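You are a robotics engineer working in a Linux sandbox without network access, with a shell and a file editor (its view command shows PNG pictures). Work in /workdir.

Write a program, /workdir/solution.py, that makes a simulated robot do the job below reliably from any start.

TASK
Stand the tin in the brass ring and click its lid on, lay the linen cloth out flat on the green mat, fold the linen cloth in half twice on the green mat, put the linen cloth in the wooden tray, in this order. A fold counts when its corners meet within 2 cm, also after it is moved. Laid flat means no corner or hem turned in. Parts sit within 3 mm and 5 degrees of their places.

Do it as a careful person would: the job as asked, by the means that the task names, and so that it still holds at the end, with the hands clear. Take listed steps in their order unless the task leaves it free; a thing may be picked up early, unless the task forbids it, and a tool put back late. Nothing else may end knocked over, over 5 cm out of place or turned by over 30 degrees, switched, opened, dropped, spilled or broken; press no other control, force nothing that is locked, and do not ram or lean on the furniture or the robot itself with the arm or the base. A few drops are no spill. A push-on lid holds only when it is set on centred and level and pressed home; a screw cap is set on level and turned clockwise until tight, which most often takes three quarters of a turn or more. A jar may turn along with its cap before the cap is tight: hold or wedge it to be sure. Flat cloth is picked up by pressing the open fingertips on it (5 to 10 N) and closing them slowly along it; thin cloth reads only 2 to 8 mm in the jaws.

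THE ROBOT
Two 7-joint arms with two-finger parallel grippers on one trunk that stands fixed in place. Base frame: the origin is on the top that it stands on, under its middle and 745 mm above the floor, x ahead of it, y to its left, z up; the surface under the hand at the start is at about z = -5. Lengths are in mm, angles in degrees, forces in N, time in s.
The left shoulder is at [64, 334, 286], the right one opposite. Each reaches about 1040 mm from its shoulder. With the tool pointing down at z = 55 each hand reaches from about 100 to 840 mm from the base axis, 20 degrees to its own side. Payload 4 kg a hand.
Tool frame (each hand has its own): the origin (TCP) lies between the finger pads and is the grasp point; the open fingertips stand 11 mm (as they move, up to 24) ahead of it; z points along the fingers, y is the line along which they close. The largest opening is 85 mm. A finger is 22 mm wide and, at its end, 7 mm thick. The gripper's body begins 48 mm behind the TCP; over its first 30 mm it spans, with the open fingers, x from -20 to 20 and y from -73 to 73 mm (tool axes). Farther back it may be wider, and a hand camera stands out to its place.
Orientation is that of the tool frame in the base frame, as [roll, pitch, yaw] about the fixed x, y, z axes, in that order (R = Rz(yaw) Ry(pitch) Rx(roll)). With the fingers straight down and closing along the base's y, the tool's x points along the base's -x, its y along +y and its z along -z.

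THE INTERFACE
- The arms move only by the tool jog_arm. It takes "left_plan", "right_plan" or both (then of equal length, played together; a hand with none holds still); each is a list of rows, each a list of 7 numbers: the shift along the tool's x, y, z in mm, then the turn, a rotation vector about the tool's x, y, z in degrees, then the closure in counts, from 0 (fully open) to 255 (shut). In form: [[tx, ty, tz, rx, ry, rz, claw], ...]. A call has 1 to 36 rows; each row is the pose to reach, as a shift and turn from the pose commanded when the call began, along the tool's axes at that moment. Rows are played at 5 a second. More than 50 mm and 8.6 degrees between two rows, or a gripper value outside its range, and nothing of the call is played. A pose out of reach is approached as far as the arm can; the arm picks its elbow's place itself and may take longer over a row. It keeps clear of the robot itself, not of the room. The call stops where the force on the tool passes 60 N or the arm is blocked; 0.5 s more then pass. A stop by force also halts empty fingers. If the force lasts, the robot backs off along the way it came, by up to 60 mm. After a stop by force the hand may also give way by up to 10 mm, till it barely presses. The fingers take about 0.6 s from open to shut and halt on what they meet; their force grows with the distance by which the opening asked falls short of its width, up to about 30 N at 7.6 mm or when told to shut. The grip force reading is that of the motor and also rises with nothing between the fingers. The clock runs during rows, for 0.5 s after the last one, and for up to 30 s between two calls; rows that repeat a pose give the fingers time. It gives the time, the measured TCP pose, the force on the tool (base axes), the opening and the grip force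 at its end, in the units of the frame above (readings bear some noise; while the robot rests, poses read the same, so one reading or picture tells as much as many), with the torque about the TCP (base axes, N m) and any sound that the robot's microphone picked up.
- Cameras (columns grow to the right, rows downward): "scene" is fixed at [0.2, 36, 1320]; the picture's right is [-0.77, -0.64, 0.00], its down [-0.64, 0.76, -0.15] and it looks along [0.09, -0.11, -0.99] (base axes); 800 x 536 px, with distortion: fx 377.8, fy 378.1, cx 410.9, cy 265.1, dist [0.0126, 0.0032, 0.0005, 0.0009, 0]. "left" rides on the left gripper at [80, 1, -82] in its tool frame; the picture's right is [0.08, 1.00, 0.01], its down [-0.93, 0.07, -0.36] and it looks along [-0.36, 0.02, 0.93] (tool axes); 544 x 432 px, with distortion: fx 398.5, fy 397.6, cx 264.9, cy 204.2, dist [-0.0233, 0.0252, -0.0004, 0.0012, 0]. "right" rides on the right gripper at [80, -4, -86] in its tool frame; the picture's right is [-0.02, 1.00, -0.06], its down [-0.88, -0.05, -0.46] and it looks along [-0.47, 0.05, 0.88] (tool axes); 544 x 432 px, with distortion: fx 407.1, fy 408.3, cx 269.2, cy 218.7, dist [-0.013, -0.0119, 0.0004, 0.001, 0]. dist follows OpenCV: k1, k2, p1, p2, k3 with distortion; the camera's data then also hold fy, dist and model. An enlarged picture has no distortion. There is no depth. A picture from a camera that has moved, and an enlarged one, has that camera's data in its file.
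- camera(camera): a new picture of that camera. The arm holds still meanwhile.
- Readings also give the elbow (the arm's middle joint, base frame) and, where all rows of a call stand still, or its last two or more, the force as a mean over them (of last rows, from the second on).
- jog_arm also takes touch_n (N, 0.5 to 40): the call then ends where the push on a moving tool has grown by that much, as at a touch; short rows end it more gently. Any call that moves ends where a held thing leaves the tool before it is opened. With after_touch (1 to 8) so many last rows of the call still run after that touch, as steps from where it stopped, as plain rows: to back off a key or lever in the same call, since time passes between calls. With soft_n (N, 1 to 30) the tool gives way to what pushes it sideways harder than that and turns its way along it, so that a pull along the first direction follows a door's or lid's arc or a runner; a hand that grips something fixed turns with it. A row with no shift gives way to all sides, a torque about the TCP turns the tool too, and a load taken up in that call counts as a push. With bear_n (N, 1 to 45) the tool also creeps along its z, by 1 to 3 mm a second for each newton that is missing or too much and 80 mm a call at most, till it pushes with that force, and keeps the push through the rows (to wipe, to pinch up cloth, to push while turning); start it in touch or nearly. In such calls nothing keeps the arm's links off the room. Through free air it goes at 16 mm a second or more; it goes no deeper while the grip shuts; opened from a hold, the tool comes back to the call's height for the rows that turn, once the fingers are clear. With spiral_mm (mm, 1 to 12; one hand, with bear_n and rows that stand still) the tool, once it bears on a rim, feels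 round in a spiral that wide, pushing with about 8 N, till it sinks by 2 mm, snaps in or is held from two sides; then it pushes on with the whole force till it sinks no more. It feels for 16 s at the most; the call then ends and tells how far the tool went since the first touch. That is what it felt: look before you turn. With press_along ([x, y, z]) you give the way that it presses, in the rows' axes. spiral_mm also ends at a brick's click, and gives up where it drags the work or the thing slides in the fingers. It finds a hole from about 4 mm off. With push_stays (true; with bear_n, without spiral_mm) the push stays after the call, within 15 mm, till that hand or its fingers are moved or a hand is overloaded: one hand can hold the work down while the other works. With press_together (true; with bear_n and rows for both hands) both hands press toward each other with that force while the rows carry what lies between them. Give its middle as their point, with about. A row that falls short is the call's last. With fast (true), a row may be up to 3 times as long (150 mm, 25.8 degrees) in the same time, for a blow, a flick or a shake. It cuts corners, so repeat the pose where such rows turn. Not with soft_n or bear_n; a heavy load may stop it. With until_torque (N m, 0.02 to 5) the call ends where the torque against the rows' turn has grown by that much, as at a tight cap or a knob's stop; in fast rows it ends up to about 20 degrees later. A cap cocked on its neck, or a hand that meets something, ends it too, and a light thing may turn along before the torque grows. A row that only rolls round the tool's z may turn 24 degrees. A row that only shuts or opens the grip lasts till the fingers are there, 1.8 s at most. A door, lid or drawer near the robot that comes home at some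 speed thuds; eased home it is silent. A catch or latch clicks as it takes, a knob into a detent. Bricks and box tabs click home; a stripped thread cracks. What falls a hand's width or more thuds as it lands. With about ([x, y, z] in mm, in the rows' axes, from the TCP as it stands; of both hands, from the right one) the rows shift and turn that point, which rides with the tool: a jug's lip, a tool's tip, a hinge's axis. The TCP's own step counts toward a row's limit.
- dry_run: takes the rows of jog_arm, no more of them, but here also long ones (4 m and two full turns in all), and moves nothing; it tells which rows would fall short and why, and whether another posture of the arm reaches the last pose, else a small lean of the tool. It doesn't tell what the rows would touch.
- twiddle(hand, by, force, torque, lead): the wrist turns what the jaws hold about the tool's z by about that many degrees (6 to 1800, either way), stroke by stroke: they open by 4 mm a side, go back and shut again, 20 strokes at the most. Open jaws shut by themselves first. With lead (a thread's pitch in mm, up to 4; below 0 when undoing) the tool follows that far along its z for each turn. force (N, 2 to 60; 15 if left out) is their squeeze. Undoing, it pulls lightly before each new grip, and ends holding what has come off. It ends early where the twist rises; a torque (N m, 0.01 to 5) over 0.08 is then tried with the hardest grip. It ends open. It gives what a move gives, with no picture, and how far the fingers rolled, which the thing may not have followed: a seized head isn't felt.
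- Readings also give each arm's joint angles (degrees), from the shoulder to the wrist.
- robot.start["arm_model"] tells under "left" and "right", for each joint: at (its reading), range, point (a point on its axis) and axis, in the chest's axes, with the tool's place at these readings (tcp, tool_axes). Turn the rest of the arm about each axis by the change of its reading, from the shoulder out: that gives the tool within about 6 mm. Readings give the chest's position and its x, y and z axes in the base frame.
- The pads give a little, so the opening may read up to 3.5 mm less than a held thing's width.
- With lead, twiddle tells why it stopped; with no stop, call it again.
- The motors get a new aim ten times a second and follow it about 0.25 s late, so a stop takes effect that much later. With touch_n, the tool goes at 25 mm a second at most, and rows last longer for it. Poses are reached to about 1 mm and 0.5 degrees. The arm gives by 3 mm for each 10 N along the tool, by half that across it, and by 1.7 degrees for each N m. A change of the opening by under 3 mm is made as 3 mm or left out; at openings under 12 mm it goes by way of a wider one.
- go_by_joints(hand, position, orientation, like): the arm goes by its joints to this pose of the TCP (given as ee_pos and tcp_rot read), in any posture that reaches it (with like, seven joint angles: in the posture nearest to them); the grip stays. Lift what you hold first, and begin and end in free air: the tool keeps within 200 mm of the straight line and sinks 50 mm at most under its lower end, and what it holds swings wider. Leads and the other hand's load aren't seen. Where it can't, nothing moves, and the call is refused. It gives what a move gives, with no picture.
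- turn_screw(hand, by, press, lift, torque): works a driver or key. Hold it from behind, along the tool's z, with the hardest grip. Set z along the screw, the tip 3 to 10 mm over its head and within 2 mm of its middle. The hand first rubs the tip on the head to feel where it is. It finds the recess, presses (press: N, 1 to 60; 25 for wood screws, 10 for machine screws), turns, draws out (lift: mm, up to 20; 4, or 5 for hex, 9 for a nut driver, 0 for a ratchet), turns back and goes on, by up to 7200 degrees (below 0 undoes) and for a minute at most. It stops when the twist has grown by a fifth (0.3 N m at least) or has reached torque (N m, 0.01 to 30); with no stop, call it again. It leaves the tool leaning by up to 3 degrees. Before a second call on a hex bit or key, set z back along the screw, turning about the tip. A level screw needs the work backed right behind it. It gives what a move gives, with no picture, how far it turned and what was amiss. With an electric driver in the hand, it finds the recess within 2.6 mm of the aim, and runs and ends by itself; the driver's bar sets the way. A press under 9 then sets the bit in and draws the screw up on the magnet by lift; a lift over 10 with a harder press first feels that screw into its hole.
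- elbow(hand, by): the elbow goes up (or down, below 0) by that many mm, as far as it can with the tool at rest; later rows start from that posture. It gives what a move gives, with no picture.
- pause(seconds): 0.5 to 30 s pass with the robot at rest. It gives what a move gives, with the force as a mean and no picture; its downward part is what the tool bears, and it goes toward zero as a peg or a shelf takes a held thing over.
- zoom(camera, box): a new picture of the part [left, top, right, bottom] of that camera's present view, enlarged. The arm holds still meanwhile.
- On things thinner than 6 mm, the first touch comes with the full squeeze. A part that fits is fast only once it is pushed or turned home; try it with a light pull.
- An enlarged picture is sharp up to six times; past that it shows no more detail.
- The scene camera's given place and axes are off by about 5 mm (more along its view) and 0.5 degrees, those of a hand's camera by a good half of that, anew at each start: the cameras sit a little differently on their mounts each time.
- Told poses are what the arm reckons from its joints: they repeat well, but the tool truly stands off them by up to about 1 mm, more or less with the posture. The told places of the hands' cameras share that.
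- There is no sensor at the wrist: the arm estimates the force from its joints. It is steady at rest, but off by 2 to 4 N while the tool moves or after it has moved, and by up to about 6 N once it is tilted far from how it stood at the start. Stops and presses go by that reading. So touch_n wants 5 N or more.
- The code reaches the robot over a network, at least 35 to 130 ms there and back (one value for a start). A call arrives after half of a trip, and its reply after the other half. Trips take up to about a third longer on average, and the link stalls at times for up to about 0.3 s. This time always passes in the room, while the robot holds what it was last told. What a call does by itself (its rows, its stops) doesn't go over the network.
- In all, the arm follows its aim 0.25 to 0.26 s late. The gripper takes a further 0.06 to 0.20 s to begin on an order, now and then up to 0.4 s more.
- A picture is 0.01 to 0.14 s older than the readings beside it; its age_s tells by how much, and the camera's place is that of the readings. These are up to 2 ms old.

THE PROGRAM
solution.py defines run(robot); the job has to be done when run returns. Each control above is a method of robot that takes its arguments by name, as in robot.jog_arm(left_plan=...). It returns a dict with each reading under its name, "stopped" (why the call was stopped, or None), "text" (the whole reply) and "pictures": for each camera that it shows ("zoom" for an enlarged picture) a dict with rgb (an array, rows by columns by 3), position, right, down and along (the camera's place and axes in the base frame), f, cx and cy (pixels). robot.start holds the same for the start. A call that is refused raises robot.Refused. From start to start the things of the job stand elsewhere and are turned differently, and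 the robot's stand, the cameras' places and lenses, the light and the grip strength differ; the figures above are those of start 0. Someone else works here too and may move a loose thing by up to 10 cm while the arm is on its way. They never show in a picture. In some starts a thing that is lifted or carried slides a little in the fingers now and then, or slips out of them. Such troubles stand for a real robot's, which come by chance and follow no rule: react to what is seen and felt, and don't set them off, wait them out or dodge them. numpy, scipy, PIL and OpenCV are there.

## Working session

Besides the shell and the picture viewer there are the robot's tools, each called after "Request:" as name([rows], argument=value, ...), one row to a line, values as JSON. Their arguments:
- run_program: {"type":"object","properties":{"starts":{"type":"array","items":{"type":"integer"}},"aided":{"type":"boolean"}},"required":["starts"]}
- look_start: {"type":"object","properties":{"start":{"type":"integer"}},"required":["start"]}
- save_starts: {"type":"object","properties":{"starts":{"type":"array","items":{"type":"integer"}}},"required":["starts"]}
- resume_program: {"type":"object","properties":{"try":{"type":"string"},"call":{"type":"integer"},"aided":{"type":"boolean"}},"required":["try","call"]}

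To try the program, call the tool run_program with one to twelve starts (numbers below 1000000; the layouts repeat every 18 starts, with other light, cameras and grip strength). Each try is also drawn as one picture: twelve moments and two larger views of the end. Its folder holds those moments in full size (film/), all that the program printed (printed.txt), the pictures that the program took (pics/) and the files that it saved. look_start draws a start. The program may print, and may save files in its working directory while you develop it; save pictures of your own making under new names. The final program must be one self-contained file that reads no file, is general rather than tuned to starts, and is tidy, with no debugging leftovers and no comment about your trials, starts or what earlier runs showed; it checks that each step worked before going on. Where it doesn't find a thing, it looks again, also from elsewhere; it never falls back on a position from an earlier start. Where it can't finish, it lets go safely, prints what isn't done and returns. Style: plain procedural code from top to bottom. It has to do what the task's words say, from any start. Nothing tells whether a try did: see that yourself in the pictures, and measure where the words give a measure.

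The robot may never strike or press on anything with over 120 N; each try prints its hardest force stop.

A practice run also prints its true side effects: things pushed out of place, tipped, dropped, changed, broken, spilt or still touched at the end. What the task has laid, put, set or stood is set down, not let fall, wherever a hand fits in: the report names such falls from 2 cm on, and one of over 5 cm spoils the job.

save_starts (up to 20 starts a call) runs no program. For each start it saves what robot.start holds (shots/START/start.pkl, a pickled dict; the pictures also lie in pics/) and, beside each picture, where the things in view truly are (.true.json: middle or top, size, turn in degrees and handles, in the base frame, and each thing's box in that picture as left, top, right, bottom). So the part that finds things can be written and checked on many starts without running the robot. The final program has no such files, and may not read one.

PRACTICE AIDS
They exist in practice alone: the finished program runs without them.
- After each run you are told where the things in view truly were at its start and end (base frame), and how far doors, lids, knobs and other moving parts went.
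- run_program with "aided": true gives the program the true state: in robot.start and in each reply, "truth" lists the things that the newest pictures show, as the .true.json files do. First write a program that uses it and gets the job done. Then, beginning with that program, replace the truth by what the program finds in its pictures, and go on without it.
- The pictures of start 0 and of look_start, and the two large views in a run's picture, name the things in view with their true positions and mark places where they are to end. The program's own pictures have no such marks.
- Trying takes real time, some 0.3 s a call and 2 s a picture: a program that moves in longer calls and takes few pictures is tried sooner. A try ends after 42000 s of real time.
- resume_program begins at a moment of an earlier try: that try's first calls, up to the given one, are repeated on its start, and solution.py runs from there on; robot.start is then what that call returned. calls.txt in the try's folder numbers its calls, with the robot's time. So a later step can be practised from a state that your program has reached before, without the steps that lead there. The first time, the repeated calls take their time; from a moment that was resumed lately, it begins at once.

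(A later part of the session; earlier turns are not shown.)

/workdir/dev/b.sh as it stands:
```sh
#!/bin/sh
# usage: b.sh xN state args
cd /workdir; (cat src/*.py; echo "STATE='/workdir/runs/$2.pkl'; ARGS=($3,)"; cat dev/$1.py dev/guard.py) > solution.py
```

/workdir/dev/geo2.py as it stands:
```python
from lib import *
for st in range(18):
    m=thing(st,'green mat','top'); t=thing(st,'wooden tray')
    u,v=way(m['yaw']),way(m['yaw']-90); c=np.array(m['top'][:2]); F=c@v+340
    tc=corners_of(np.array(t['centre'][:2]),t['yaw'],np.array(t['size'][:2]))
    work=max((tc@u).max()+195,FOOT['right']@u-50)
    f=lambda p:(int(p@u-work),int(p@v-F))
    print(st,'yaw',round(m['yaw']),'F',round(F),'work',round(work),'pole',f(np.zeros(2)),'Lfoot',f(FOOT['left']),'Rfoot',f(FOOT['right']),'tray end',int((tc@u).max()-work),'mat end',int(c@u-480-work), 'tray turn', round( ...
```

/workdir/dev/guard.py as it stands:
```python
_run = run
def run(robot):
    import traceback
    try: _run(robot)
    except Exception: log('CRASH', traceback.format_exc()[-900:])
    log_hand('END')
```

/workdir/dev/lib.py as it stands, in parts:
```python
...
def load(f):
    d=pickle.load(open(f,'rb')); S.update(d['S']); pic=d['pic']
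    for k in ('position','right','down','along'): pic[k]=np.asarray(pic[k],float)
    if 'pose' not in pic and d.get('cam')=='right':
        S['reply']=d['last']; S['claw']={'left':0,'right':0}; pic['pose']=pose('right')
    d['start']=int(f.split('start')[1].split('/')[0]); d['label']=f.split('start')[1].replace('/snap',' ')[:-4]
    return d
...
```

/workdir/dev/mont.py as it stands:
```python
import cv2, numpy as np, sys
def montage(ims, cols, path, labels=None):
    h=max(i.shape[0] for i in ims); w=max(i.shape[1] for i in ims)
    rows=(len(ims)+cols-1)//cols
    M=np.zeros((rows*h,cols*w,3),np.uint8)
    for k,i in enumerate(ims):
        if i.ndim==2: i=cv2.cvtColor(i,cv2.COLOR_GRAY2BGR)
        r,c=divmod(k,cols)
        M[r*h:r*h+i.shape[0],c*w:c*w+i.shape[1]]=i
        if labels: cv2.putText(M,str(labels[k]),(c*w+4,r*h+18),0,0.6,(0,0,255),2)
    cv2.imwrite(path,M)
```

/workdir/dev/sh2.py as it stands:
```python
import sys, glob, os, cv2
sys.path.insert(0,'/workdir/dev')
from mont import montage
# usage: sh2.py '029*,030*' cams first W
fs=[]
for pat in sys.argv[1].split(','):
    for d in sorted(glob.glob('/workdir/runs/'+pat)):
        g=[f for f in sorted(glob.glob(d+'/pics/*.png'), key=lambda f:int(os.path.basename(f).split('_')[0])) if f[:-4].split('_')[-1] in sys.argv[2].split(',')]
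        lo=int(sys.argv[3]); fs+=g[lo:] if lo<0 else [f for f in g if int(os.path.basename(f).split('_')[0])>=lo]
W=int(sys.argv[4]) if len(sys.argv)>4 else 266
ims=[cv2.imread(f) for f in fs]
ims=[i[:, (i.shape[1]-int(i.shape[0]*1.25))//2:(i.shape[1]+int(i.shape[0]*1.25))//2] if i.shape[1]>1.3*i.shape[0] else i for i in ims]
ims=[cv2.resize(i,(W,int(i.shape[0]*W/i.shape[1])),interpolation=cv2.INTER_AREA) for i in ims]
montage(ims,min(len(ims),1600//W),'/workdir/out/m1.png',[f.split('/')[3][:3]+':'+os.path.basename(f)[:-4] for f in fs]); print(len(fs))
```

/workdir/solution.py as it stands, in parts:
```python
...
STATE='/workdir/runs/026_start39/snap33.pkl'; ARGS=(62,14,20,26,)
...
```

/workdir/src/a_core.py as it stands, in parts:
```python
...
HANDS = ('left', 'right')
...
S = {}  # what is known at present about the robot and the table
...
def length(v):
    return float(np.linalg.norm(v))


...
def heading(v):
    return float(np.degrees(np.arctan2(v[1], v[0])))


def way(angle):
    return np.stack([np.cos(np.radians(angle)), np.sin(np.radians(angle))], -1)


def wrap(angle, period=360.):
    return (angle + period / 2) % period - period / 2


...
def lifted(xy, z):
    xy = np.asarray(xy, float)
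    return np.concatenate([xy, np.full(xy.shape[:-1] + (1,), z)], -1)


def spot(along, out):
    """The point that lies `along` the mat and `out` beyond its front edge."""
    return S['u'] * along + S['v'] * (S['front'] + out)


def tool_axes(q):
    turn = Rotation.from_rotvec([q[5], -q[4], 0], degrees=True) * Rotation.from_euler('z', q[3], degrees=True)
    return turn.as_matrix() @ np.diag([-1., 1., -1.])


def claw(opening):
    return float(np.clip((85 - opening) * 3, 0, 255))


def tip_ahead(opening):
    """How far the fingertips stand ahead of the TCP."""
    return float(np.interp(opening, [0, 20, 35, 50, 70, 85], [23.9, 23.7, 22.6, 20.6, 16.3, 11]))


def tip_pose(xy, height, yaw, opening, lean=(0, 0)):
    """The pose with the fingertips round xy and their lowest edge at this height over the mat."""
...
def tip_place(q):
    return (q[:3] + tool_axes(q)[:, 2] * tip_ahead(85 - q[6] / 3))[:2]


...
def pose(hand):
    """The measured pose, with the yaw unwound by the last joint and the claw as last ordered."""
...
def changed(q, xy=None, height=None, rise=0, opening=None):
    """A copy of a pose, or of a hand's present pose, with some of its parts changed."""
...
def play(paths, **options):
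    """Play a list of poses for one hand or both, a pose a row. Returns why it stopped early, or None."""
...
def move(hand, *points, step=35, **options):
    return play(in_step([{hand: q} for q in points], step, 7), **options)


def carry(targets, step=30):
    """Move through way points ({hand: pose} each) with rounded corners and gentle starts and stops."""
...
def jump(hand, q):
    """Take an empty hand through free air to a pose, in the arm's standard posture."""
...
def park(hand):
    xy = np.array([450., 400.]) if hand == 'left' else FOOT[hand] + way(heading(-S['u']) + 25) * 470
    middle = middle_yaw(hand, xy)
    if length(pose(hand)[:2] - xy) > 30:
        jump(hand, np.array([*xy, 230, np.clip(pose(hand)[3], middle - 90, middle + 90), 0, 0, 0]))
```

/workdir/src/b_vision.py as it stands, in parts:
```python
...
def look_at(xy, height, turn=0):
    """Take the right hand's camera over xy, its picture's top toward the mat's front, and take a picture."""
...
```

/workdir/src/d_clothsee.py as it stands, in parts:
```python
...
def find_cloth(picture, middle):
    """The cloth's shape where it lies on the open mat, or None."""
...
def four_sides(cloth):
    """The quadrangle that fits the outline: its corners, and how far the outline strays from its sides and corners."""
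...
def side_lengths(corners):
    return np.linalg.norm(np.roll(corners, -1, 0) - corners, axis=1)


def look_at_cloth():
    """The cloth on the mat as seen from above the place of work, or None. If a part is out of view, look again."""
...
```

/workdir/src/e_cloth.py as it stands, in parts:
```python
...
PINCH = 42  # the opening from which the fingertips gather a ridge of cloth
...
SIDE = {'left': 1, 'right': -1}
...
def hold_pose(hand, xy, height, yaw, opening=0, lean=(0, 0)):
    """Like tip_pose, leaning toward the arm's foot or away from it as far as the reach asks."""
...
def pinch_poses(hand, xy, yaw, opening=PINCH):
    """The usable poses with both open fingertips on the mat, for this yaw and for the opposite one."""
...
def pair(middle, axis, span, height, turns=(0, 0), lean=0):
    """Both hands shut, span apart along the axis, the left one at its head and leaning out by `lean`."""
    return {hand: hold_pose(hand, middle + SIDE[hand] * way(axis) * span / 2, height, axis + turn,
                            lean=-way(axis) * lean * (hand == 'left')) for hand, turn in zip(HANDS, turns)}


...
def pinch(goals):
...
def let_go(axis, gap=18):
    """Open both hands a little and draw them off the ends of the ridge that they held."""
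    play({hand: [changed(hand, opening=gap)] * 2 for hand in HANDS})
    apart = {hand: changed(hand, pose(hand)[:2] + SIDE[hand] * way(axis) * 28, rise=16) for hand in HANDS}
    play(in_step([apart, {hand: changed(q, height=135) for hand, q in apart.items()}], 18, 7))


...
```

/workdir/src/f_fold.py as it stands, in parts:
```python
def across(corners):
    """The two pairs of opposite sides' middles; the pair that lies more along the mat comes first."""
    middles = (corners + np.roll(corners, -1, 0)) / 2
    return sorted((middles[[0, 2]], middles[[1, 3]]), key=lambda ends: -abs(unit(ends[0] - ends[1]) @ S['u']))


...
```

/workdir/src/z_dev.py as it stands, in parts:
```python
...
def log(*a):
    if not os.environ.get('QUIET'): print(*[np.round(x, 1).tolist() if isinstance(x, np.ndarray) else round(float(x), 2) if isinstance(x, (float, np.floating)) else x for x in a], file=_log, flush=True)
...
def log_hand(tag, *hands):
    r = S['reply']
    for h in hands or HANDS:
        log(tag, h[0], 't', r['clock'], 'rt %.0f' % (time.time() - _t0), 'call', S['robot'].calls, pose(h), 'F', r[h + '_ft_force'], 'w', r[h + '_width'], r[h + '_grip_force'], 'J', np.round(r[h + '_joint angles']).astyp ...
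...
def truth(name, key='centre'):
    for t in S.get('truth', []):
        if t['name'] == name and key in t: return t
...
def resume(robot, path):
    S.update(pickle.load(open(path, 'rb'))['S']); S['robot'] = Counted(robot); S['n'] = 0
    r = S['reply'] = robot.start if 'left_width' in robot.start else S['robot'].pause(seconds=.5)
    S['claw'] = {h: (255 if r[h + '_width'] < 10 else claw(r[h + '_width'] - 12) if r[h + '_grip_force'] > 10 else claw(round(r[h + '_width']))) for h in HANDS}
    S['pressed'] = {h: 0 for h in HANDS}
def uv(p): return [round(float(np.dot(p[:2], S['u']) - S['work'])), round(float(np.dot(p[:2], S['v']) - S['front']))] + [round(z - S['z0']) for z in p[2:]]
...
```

```bash
cd /workdir && for r in 014 015 016 017 018 019; do echo == $r; cat runs/${r}_start14/log.txt runs/${r}_start14/printed.txt 2>/dev/null | tail -12 | cut -c1-210; done | head -70; cat dev/e16.py | head -40
```

```text
== 014
a r t 248.3 rt 48 [305.5, -180.3, 18.0, 218.8, 0.2, 0.1, 115.0] F [0.9, 0.7, 5.4] w 46.6 1.5 J [31, 33, 0, 137, 0, 10, 7]
  cloth  [[410, -290, -5], [402, -288, -5], [219, -63, -3], [223, -62, -5]] top 49.0 open 0.41 {}
b r t 251.1 rt 66 [305.4, -180.1, 21.1, 218.8, 0.1, 0.1, 202.5] F [1.9, -0.6, 5.0] w 17.0 2.6 J [31, 33, 0, 136, 0, 11, 8]
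  cloth  [[395, -288, -5], [384, -284, -5], [219, -82, -3], [223, -77, -5]] top 48.0 open 0.39 {}
c r t 253.6 rt 82 [304.3, -180.5, 44.4, 218.7, -0.1, 0.2, 255.0] F [0.8, 1.1, -0.8] w 3.7 6.5 J [30, 28, -1, 136, 0, 16, 8]
  cloth  [[381, -286, -5], [364, -275, -5], [217, -89, -3], [221, -84, -5]] top 53.0 open 0.37 {}
up l t 256.5 rt 98 [404.4, -75.8, 194.4, 218.9, -8.0, -6.2, 255.0] F [-0.8, 0.4, 2.4] w 2.2 31.8 J [45, 36, 2, 77, -12, 68, -77]
up r t 256.5 rt 98 [293.6, -164.4, 192.8, 218.7, -0.1, -0.2, 255.0] F [0.6, 0.4, -0.5] w 3.7 7.0 J [34, 6, -2, 124, 0, 50, 3]
  cloth  [[284, -170, 30], [287, -184, 55], [270, -161, 38], [283, -170, 33]] top 201.0 open 0.06 {}
  cloth laid [[323, -212, -5], [335, -240, -5], [320, -217, -2], [322, -212, -4]] top 36.0 open 0.22 {}
    {'left hand out of reach, approached as far as the arm can': 'row 3 (row 3: joint 4 at its end (1 is at the shoulder); short by 34.0 mm and 0.0 degrees)'}
  cloth  [[323, -212, -5], [334, -240, -5], [320, -216, -2], [323, -212, -4]] top 17.0 open 0.26 {}
== 015
left up l t 245.1 rt 31 [416.1, -90.2, 52.9, 218.9, -7.3, -5.5, 255.0] F [-0.5, 1.2, 1.5] w 2.2 25.9 J [45, 49, 1, 82, -12, 52, -75]
  cloth  [[412, -305, -5], [405, -303, -4], [208, -56, -3], [211, -54, -5]] top 45.0 open 0.46 {}
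  cloth  [[414, -295, -5], [407, -293, -5], [218, -59, -3], [221, -58, -5]] top 64.0 open 0.44 {}
  cloth  [[414, -284, -5], [407, -283, -4], [228, -63, -3], [231, -61, -5]] top 79.0 open 0.41 {}
  cloth  [[415, -284, -5], [408, -282, -4], [229, -63, -3], [232, -61, -5]] top 80.0 open 0.4 {}
a r t 261.9 rt 114 [315.3, -172.2, 22.0, 218.8, 0.1, 0.1, 255.0] F [1.4, -0.4, 0.2] w 3.7 6.5 J [31, 33, 0, 134, 1, 13, 6]
  cloth  [[396, -274, -5], [384, -269, -5], [236, -92, -2], [239, -86, -5]] top 79.0 open 0.35 {}
up l t 265.0 rt 133 [378.5, -44.6, 195.0, 218.9, -7.8, -6.2, 255.0] F [-2.2, 0.3, 2.8] w 2.2 25.7 J [44, 31, 1, 86, -12, 64, -77]
up r t 265.0 rt 133 [269.0, -132.9, 193.5, 218.9, 0.2, 0.0, 255.0] F [1.1, -0.4, -1.0] w 3.7 6.6 J [39, 6, -4, 124, 1, 50, -5]
  cloth  [[261, -170, 40], [268, -192, 79], [212, -128, 70], [246, -144, 44]] top 209.0 open 0.1 {}
  cloth laid [[304, -230, -5], [333, -242, -5], [293, -224, -1], [315, -210, -5]] top 40.0 open 0.2 {}
  cloth  [[302, -227, -5], [333, -242, -5], [291, -221, -2], [314, -209, -5]] top 17.0 open 0.24 {}
== 016
276.6 w 3.7 [[-14, -34, -130], [-28, -28, -104], [26, -35, -105], [8, -22, -124]] top 40 0.1
278.0 w 3.7 [[-14, -34, -130], [-28, -28, -104], [26, -35, -105], [8, -22, -124]] top 40 0.1
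279.4 w 3.7 [[-14, -34, -130], [-28, -28, -104], [26, -35, -105], [8, -22, -124]] top 40 0.1
281.8 w 3.7 [[-13, -34, -130], [-28, -27, -104], [27, -34, -106], [10, -23, -124]] top 39 0.1
284.3 w 3.7 [[31, -38, -98], [-14, -22, -98], [56, -23, -98], [53, -21, -98]] top 40 0.13
286.8 w 3.7 [[71, -39, -59], [28, -24, -59], [85, -34, -59], [83, -32, -59]] top 40 0.16
289.2 w 3.7 [[107, -42, -20], [66, -25, -20], [101, -47, -17], [105, -42, -20]] top 40 0.21
291.3 w 4.4 [[114, -38, -7], [75, -21, -7], [104, -42, -3], [109, -39, -7]] top 39 0.2
    {'left hand out of reach, approached as far as the arm can': 'row 1 (row 1: joint 4 at its end (1 is at the shoulder); short by 5.0 mm and 0.0 degrees)'}
293.9 w 15.5 [[125, -38, -8], [84, -23, -8], [115, -44, -5], [121, -40, -8]] top 38 0.23
    {'left hand out of reach, approached as far as the arm can': 'row 2 (row 2: joint 4 at its end (1 is at the shoulder); short by 23.0 mm and 0.0 degrees)'}
296.4 w 15.5 [[125, -38, -75], [85, -24, -75], [115, -44, -72], [121, -40, -75]] top -53 0.25
== 017
down l t 240.4 rt 13 [416.9, -90.9, 18.7, 219.0, -7.9, -6.3, 123.0] F [-1.8, 0.6, 4.3] w 44.0 0.4 J [44, 52, 0, 82, -14, 48, -73]
left up l t 254.2 rt 54 [416.8, -89.8, 76.6, 219.0, -8.2, -6.4, 255.0] F [-2.3, 0.1, 1.6] w 3.3 5.4 J [44, 47, 1, 81, -14, 55, -74]
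254.2 w 50.3 0.1 [[-155, 12, -51], [-149, 8, -50], [149, 10, -49], [148, 13, -51]] top 22 0.43
255.7 w 50.3 0.2 [[-155, 12, -6], [-149, 7, -5], [149, 10, -4], [148, 12, -6]] top 66 0.43
a r t 262.7 rt 83 [307.1, -178.6, 28.7, 218.9, 0.1, 0.1, 255.0] F [0.5, 0.1, 0.0] w 3.0 32.1 J [31, 32, 0, 136, 0, 13, 8]
262.7 w 3.0 32.1 [[-146, 8, -10], [-133, -1, -10], [128, -2, -7], [133, 6, -10]] top 62 0.4
265.2 w 3.0 31.9 [[-122, -4, -59], [-109, -13, -59], [112, -14, -56], [116, -6, -59]] top 30 0.34
268.4 w 3.0 31.8 [[-19, -17, -143], [-47, -14, -119], [19, -23, -127], [-12, -5, -139]] top 29 0.07
272.5 w 3.0 31.8 [[121, -32, -8], [47, 27, -8], [124, -28, -5], [123, -18, -7]] top 30 0.23
276.0 w 15.9 0.1 [[122, -1, -17], [47, 58, -17], [125, 3, -14], [124, 12, -16]] top 11 0.25
277.3 w 15.9 0.2 [[123, -1, -118], [48, 58, -118], [126, 3, -115], [125, 12, -117]] top -90 0.25
== 018
shallow
272.4 w 3.0 31.7 [[-22, -16, -142], [-53, -11, -118], [15, -22, -127], [-15, -6, -138]] top 29 0.07
277.5 w 3.0 31.4 [[122, -29, -9], [48, 34, -9], [119, -33, -6], [119, -27, -8]] top 29 0.22
fast
283.1 w 3.0 31.7 [[-13, -14, -145], [-40, -6, -118], [12, -16, -132], [-4, -14, -136]] top 29 0.07
286.4 w 3.0 32.1 [[121, -30, -8], [47, 32, -8], [119, -33, -6], [118, -30, -8]] top 30 0.22
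shallow fast
291.9 w 3.0 31.6 [[-12, -16, -145], [-38, -6, -119], [11, -18, -131], [-5, -16, -136]] top 28 0.07
295.4 w 3.0 31.8 [[120, -32, -9], [48, 33, -9], [118, -32, -7], [118, -30, -8]] top 29 0.22
mid
300.9 w 3.0 32.0 [[-12, -15, -145], [-37, -5, -119], [14, -19, -131], [-4, -16, -135]] top 29 0.07
305.8 w 3.0 31.8 [[120, -32, -9], [95, -27, -9], [119, -32, -6], [120, -30, -8]] top 30 0.22
== 019
depth 154.32279904669397
down r t 240.6 rt 133 [305.1, -196.6, 18.5, 60.5, 0.2, 0.3, 123.0] F [0.7, -0.1, 0.3] w 44.0 0.1 J [29, 33, 1, 138, -5, 8, -143]
right up r t 244.9 rt 149 [304.2, -197.6, 76.5, 60.6, 0.1, 0.2, 255.0] F [-0.2, 1.5, -0.6] w 1.5 32.0 J [31, 22, 4, 136, -4, 22, -143]
244.9 w [18.5, 1.5] [[-142, 47, -110], [-141, 49, -111], [138, -75, -111], [135, -73, -108]] top -38 0.43
247.4 w [50.0, 1.5] [[-142, 48, -4], [-142, 50, -5], [137, -74, -5], [134, -71, -2]] top 67 0.43
def run(robot):
    init(robot)
    T0 = robot.start['truth']
    S['z0'] = 5
    jump('left', np.array([450, 400, 230, 180, 0, 0, 0.]))
    jump('right', np.array([330, -560, 260, 180, 0, 0, 0.]))
    snap('scene', 'scene')
    frame(); T = S['last']['truth'] + T0
    S['last']['truth'] = T
    tray, tin, lid, cl = [truth(n) for n in ('wooden tray', 'wax tin', 'tin lid', 'linen cloth')]
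    u, v, F, E, z0 = S['u'], S['v'], S['front'], S['end'], S['z0']
    p = W(E + 120, F - 200)
    q = tip_pose(p, 0, 200, [0, 0], 0)
    jump('right', at(q, z=140)); move({'right': at(q, z=45)})
    move({'right': at(q, z=-5)}, step=2.5, touch_n=5); brief('touch', 'right'); print('z0', z0, pose('right')[2] - z0)
    move({'right': at('right', dz=-2)}, hold=3); brief('press', 'right'); print('z0', z0, pose('right')[2] - z0)
    move({'right': at('right', z=150, claw=0)})
    c = np.array(tray['centre'][:2]); y = ang(-v) % 360
    jump('right', view_pose('right', cl['centre'], 460, y - 45)); snap('right', 'heap'); brief('heap', 'right')
    jump('right', view_pose('right', c, 420, y)); snap('right', 'tray'); brief('tray', 'right')
    for yaw in (y, y - 180):
        jump('right', view_pose('right', tin['centre'], 260, yaw)); snap('right', 'close'); brief('close', 'right')
```

```bash
cd /workdir; cd dev; python3 geo2.py | cut -c1-170 | head -20; cd ..; python3 - <<'EOF'
import cv2,sys
sys.path.insert(0,'dev')
from mont import montage
ids=[0,3,8,12,16,17]
montage([cv2.resize(cv2.imread(f'shots/{i}/pics/000_scene.png'),(533,357),interpolation=cv2.INTER_AREA) for i in ids],3,'out/m1.png',[str(i) for i in ids])
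EOF
```

```text
0 yaw 139 F 350 work -312 pole (311, -349) Lfoot (482, -61) Rfoot (50, -559) tray end -224 mat end -293 tray turn 5
1 yaw 134 F 357 work -266 pole (266, -357) Lfoot (461, -85) Rfoot (-12, -543) tray end -195 mat end -280 tray turn 0
2 yaw 132 F 377 work -296 pole (296, -377) Lfoot (501, -111) Rfoot (11, -553) tray end -195 mat end -350 tray turn -7
3 yaw 145 F 389 work -288 pole (288, -389) Lfoot (428, -84) Rfoot (50, -625) tray end -205 mat end -307 tray turn 4
4 yaw 129 F 358 work -344 pole (344, -357) Lfoot (562, -103) Rfoot (50, -518) tray end -246 mat end -317 tray turn -1
5 yaw 130 F 316 work -341 pole (341, -315) Lfoot (555, -57) Rfoot (50, -482) tray end -261 mat end -333 tray turn 1
6 yaw 142 F 367 work -300 pole (300, -367) Lfoot (456, -70) Rfoot (50, -590) tray end -296 mat end -381 tray turn -4
7 yaw 132 F 336 work -289 pole (288, -335) Lfoot (493, -70) Rfoot (3, -511) tray end -195 mat end -281 tray turn 3
8 yaw 123 F 337 work -331 pole (330, -336) Lfoot (574, -106) Rfoot (21, -465) tray end -195 mat end -303 tray turn 4
9 yaw 121 F 398 work -336 pole (335, -398) Lfoot (587, -176) Rfoot (21, -516) tray end -195 mat end -286 tray turn 3
10 yaw 123 F 312 work -266 pole (266, -312) Lfoot (510, -82) Rfoot (-43, -441) tray end -195 mat end -300 tray turn 5
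11 yaw 128 F 359 work -341 pole (340, -359) Lfoot (563, -108) Rfoot (43, -515) tray end -195 mat end -272 tray turn 3
12 yaw 128 F 296 work -330 pole (329, -296) Lfoot (552, -45) Rfoot (32, -452) tray end -195 mat end -263 tray turn -4
13 yaw 123 F 332 work -309 pole (309, -331) Lfoot (553, -101) Rfoot (0, -461) tray end -195 mat end -295 tray turn -3
14 yaw 129 F 329 work -344 pole (344, -329) Lfoot (562, -75) Rfoot (50, -490) tray end -257 mat end -339 tray turn -1
15 yaw 138 F 374 work -315 pole (315, -374) Lfoot (491, -89) Rfoot (50, -579) tray end -227 mat end -304 tray turn 2
16 yaw 125 F 355 work -355 pole (354, -354) Lfoot (590, -116) Rfoot (50, -494) tray end -326 mat end -325 tray turn 0
17 yaw 102 F 607 work -101 pole (100, -606) Lfoot (410, -479) Rfoot (-234, -616) tray end -195 mat end -279 tray turn -5
```

View /workdir/out/m1.png

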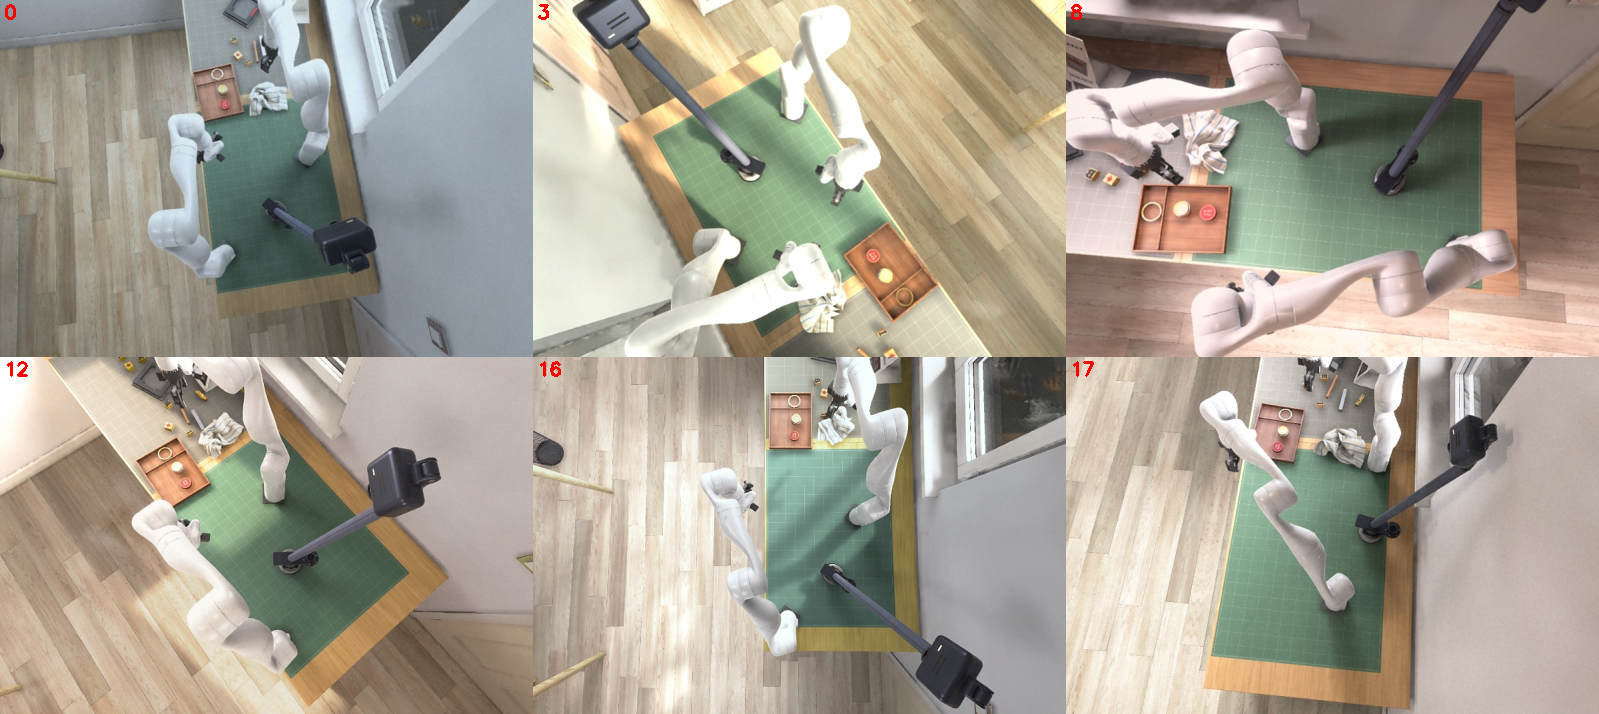

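```bash
cd /workdir && cat > dev/x12.py <<'EOF'
def state(tag, cam='left'):
    S['truth'] = S['robot'].camera(camera=cam).get('truth', [])
    t = truth('linen cloth'); P = np.array(t['own_corners'])
    r = S['reply']; log(tag, 'call', S['robot'].calls, [(r[h + '_width'], r[h + '_grip_force']) for h in HANDS], 'top', round(t['top_z'] - S['z0']), t['lies_open'], [uv(p) for p in P], 'GAP %.0f' % np.linalg.norm(P[:, None] - P, axis=-1).max())
def feel_edge():
    yaw = heading(S['u']) + 90
    q = hold_pose('left', spot(S['work'] + 40, 62), -12, yaw)
    jump('left', changed(q, height=135)); move('left', q)
    log(move('left', changed(q, q[:2] - S['v'] * 55), step=2, touch_n=5))
    S['edge'] = tip_place(pose('left')) @ S['v'] - S['front'] - 11; log('edge', S['edge']); log_hand('edge', 'left')
    move('left', q, changed(q, height=135))
def fold1(corners, over):
    right, left = sorted(across(corners)[0], key=lambda xy: xy @ S['u'])
    middle, axis, span, square = (left + right) / 2, heading(left - right), length(left - right) - 26, heading(S['u'])
    pinch({hand: min(pinch_poses(hand, middle + SIDE[hand] * way(axis) * span / 2, axis), key=lambda q: abs(q[3] - axis)) for hand in HANDS})
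    half, span = S['side'] / 2, span - 2
    outside = spot(S['work'], 75)
    carry([pair(middle, axis, span, 30), pair(middle + S['v'] * 30, square, span, half)], 25)
    carry([pair(outside, square, span, half), pair(outside, square, span, 25)], 25)
    carry([pair(spot(S['work'], out), square, span, h) for out, h in ((-60, 12), (S['edge'] + over - half + 20, 6))], 20)
    state('f1 laid')
    let_go(square)
    return four_sides(look_at_cloth())[0]
def run(robot):
    resume(robot, STATE)
    c = four_sides(find_cloth(pickle.load(open(STATE, 'rb'))['pic'], spot(S['work'], -175)))[0]; S['side'] = side_lengths(c).mean()
    feel_edge()
    fold1(c, 13)
    jump('right', tip_pose(spot(S['work'] - 260, 25), 30, heading(S['u']), 85, S['u'] * 30)); state('side', 'right')
    look_at_cloth()
EOF
sh dev/b.sh x12 026_start39/snap32 "0"
```

```text
(no output)
```

Request:
resume_program(try="032_start39", call=198, aided=true)

```text
start 39: the program ran to its end; ended at 511 s after 24 calls; force stops 0; side effects: none; picture: runs/038_start39/film.png
truly, at the start (base frame, mm): wooden tray middle [683.0, -161.0, 8.0], turned 149.0 degrees; wax tin middle [672.0, -189.0, 17.0], turned 149.0 degrees; tin lid middle [604.0, -136.0, 8.0], turned 149.0 degrees; linen cloth middle [493.0, -361.0, 17.0], its own corners [[508.0, -340.0, -4.0], [500.0, -236.0, 10.0], [395.0, -400.0, -4.0], [558.0, -458.0, -4.0]], 27% lying open; green mat top [123.0, -26.0, -4.0], turned 145.0 degrees; wooden tray top [650.0, -141.0, 2.0], turned 149.0 degrees; wooden reglet middle [724.0, -490.0, 5.0], turned 164.0 degrees; letter i block middle [726.0, -385.0, 7.0], turned 137.0 degrees; spring quoin middle [674.0, -645.0, 13.0], turned 141.0 degrees
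truly, at the end (base frame, mm): wooden tray middle [683.0, -161.0, 8.0], turned 149.0 degrees; wax tin middle [765.0, -234.0, 17.0], turned 149.0 degrees; tin lid middle [765.0, -234.0, 29.0], turned 148.0 degrees; linen cloth middle [431.0, 108.0, -4.0], its own corners [[336.0, 266.0, -9.0], [608.0, 77.0, -4.0], [609.0, 70.0, -5.0], [341.0, 264.0, -10.0]], 51% lying open; green mat top [123.0, -26.0, -4.0], turned 145.0 degrees; wooden tray top [650.0, -141.0, 2.0], turned 149.0 degrees
```

```bash
cd /workdir && grep -v END runs/038_start39/log.txt | cut -c1-200; python3 dev/sh2.py '038*' left,right -4 400
```

```text
stopped in row 23 (left hand): the force on the tool changed by as much as was asked; the commanded pose now lies on the row's line, as far along as the tool got
edge 11.43
edge l t 464.1 rt 661 call 4 [440.6, 191.8, 8.3, 234.7, 0.3, 0.1, 255.0] F [0.3, 0.1, -0.5] w 0.0 20.2 J [22, 41, 2, 115, -3, 24, -72]
down l t 481.9 rt 677 call 12 [221.4, 88.6, 19.5, 145.1, 0.1, 0.1, 129.0] F [-0.1, 0.2, 1.3] w 42.5 0.1 J [56, 33, 0, 136, 0, 11, -21]
down r t 481.9 rt 677 call 12 [477.4, -89.9, 19.5, 145.0, 0.0, -0.1, 129.0] F [0.1, 0.0, -0.1] w 42.8 0.1 J [30, 45, 1, 99, -1, 36, -64]
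pinch l t 485.2 rt 685 call 13 [221.9, 87.9, 21.1, 144.9, 0.2, -0.2, 255.0] F [-0.8, -1.2, 6.4] w 2.0 26.5 J [56, 33, 0, 136, 0, 11, -21]
pinch r t 485.2 rt 685 call 13 [477.9, -89.2, 21.3, 145.0, 0.3, 0.1, 255.0] F [0.4, 0.3, 2.3] w 2.0 26.4 J [30, 45, 1, 99, -1, 36, -64]
f1 laid call 17 [(2.0, 26.4), (2.0, 27.4)] top 22 0.49 [[169, 23, -5], [-163, 24, 0], [-167, 20, 0], [163, 24, -6]] GAP 336
  snap 1 cloth call 24 t 511.4
CLOTH 0.51 top 5 [[169, 23, -5], [-163, 25, 0], [-167, 20, -1], [163, 24, -6]]
   seen [136.0, 336.0, 137.0, 338.0] wavy 3.9 blunt 0.3 hidden 344 [[171, -4], [168, -141], [-168, -141], [-167, -4]]
CRASH Traceback (most recent call last):
  File "solution.py", line 1444, in run
    try: _run(robot)
         ~~~~^^^^^^^
  File "solution.py", line 1439, in run
    jump('right', tip_pose(spot(S['work'] - 260, 25), 30, heading(S['u']), 85, S['u'] * 30)); state('side', 'right')
    ~~~~^^^^^^^^^^^^^^^^^^^^^^^^^^^^^^^^^^^^^^^^^^^^^^^^^^^^^^^^^^^^^^^^^^^^^^^^^^^^^^^^^^^^
  File "solution.py", line 219, in jump
    raise GiveUp('a pose is out of the %s arm\'s reach' % hand)
<run_path>.GiveUp: a pose is out of the right arm's reach

3
```

View /workdir/out/m1.png

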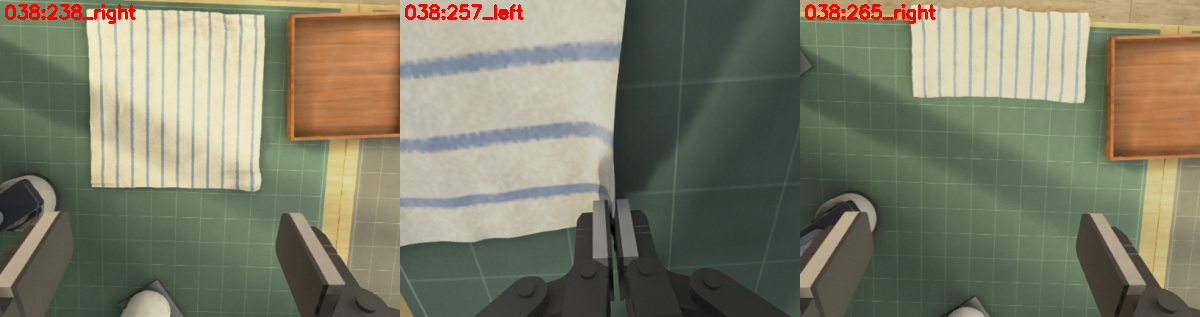

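```bash
cd /workdir && cat > dev/x13.py <<'EOF'
def state(tag, cam='left'):
    S['truth'] = S['robot'].camera(camera=cam).get('truth', [])
    t = truth('linen cloth'); P = np.array(t['own_corners'])
    r = S['reply']; log(tag, 'call', S['robot'].calls, [(r[h + '_width'], r[h + '_grip_force']) for h in HANDS], 'top', round(t['top_z'] - S['z0']), t['lies_open'], [uv(p) for p in P], 'GAP %.0f' % np.linalg.norm(P[:, None] - P, axis=-1).max())
def scoop_pose(along, out, z, w, lean):
    q = np.array([0, 0, 0, heading(S['u']), *(-S['v'] * lean), claw(w)]); axes = tool_axes(q)
    q[:3] = lifted(spot(along, S['edge'] + out), S['z0'] + z) + axes[:, 1] * w / 2 - axes[:, 2] * tip_ahead(w)
    return q
def fold2(corners, lean, offset, end_lean, end_yaw, end_pitch):
    crease, hems = sorted(across(corners)[1], key=lambda xy: xy @ S['v'])
    square, half = heading(S['u']), S['side'] / 2
    crease = crease + S['v'] * 9; along = hems @ S['u'] + offset
    pinch({'right': tip_pose(crease, 0, square + 90, PINCH)})
    path = [scoop_pose(along, *p, lean) for p in ((40, 110, 44), (32, -18, 44), (2.5, -18, 44), (2.5, 1, 44), (0, 5, 44), (-3, 7, 44))]
    jump('left', path[0]); move('left', path[1]); state('before')
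    move('left', *path[2:], step=5); state('under')
    play({'left': [scoop_pose(along, -3, 7, w, lean) for w in (36, 28, 20, 13, 0, 0)]}); state('shut'); log_hand('shut')
    hems = tip_place(pose('left')); axis = square + wrap(heading(hems - crease) - square)
    middle, span = (crease + hems) / 2, length(hems - crease)
    def both(middle, a, height, t):
        return {'left': hold_pose('left', middle + way(a) * span / 2, height + 8 * (1 - t), a + 90 + end_yaw * t, 0, -way(a) * (lean + (end_lean - lean) * t) + way(a + 90) * end_pitch * t),
                'right': hold_pose('right', middle - way(a) * span / 2, height, a + 180)}
    outside = spot(S['work'] + 10, 85)
    carry([both(middle, axis, 30, 0), both(middle, axis, half - 5, 0)], 16)
    state('hung'); state('hung', 'right')
    carry([both(middle + (outside - middle) * t, axis + (square - axis) * t, half - 5, t) for t in np.linspace(0, 1, 9)] + [both(outside, square, 25, 1)], 20)
    carry([both(spot(S['work'], out), square, height, 1) for out, height in ((-100, 14), (-half - 15, 8))], 20)
    state('laid'); state('laid', 'right'); log_hand('laid')
    let_go(square); park('left')
    look_at(spot(S['work'], -110), 330); state('end', 'scene')
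def run(robot):
    resume(robot, STATE)
    c = four_sides(find_cloth(pickle.load(open(STATE, 'rb'))['pic'], spot(S['work'], -175)))[0]
    fold2(c, *ARGS)
EOF
sh dev/b.sh x13 038_start39/snap01 "35,-11,20,0,0"
```

```text
(no output)
```

Request:
resume_program(try="038_start39", call=222, aided=true)

```text
start 39: the program ran to its end; ended at 575 s after 29 calls; force stops 0; side effects: none; picture: runs/039_start39/film.png
truly, at the start (base frame, mm): wooden tray middle [683.0, -161.0, 8.0], turned 149.0 degrees; wax tin middle [672.0, -189.0, 17.0], turned 149.0 degrees; tin lid middle [604.0, -136.0, 8.0], turned 149.0 degrees; linen cloth middle [493.0, -361.0, 17.0], its own corners [[508.0, -340.0, -4.0], [500.0, -236.0, 10.0], [395.0, -400.0, -4.0], [558.0, -458.0, -4.0]], 27% lying open; green mat top [123.0, -26.0, -4.0], turned 145.0 degrees; wooden tray top [650.0, -141.0, 2.0], turned 149.0 degrees; wooden reglet middle [724.0, -490.0, 5.0], turned 164.0 degrees; letter i block middle [726.0, -385.0, 7.0], turned 137.0 degrees; spring quoin middle [674.0, -645.0, 13.0], turned 141.0 degrees
truly, at the end (base frame, mm): wooden tray middle [683.0, -161.0, 8.0], turned 149.0 degrees; wax tin middle [765.0, -234.0, 17.0], turned 149.0 degrees; tin lid middle [765.0, -234.0, 29.0], turned 148.0 degrees; linen cloth middle [373.0, 63.0, -1.0], its own corners [[321.0, 158.0, -3.0], [361.0, 172.0, -3.0], [369.0, 172.0, -4.0], [326.0, 160.0, 1.0]], 27% lying open; green mat top [123.0, -26.0, -4.0], turned 145.0 degrees; wooden tray top [650.0, -141.0, 2.0], turned 149.0 degrees
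```

```bash
cd /workdir && grep -v END runs/039_start39/log.txt | cut -c1-200; python3 dev/sh2.py '039*' left,right -8 400
```

```text
down r t 518.5 rt 99 call 4 [384.8, 42.7, 19.7, 234.8, -0.2, -0.1, 129.0] F [0.1, -0.7, -1.3] w 42.5 0.0 J [48, 46, 0, 96, 0, 38, 6]
pinch r t 530.9 rt 138 call 5 [385.5, 43.2, 21.4, 234.6, 0.1, 0.0, 255.0] F [0.1, 0.6, 0.4] w 2.8 5.7 J [49, 46, 0, 96, 0, 38, 6]
before call 9 [(44.5, 0.0), (2.8, 5.5)] top 16 0.48 [[165, 13, 1], [-160, 11, 1], [-164, 6, 0], [161, 15, 0]] GAP 329
under call 11 [(44.5, 0.1), (2.8, 5.8)] top 25 0.46 [[164, 12, 1], [-158, 12, 1], [-162, 7, 0], [161, 15, 0]] GAP 326
shut call 13 [(12.5, 26.9), (2.8, 6.0)] top 19 0.47 [[164, 13, 1], [-158, 12, 1], [-162, 7, 0], [161, 15, 0]] GAP 327
shut l t 541.1 rt 178 call 13 [481.0, 162.7, 23.1, 145.0, -20.0, -29.1, 255.0] F [-2.2, -2.0, 0.7] w 12.5 26.9 J [0, 54, -3, 90, -31, 60, 54]
shut r t 541.1 rt 178 call 13 [385.6, 43.4, 21.5, 234.7, 0.1, 0.0, 255.0] F [0.5, 0.9, 0.3] w 2.8 6.0 J [49, 46, 0, 96, 0, 38, 6]
hung call 15 [(12.5, 26.9), (3.2, 5.6)] top 193 0.09 [[7, 42, 37], [-16, 44, 63], [-4, 42, 62], [-1, 42, 35]] GAP 35
hung call 16 [(12.5, 26.9), (3.2, 5.6)] top 193 0.1 [[7, 41, 36], [-19, 43, 62], [-7, 43, 61], [-4, 42, 35]] GAP 36
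laid call 20 [(3.2, 8.9), (3.5, 7.7)] top 36 0.27 [[117, -75, 1], [93, -40, 1], [86, -35, 0], [114, -71, 5]] GAP 50
laid call 21 [(3.2, 8.9), (3.5, 7.7)] top 36 0.27 [[117, -75, 1], [93, -40, 1], [86, -35, 0], [114, -71, 5]] GAP 50
laid l t 558.1 rt 250 call 21 [292.4, 42.8, 31.6, 235.3, 15.6, -10.8, 255.0] F [4.0, -2.5, 0.5] w 3.2 8.9 J [19, 49, -54, 138, -75, -46, -33]
laid r t 558.1 rt 250 call 21 [411.4, -40.3, 27.6, 325.0, 0.3, 0.1, 255.0] F [-3.6, 2.9, -2.5] w 3.5 7.7 J [29, 43, -16, 104, 20, 35, 88]
  snap 1 cloth call 28 t 575.3
end call 29 [(85.2, 0.1), (85.2, 0.1)] top 26 0.27 [[119, -74, 1], [94, -40, 1], [87, -35, 0], [116, -70, 5]] GAP 50
8
```

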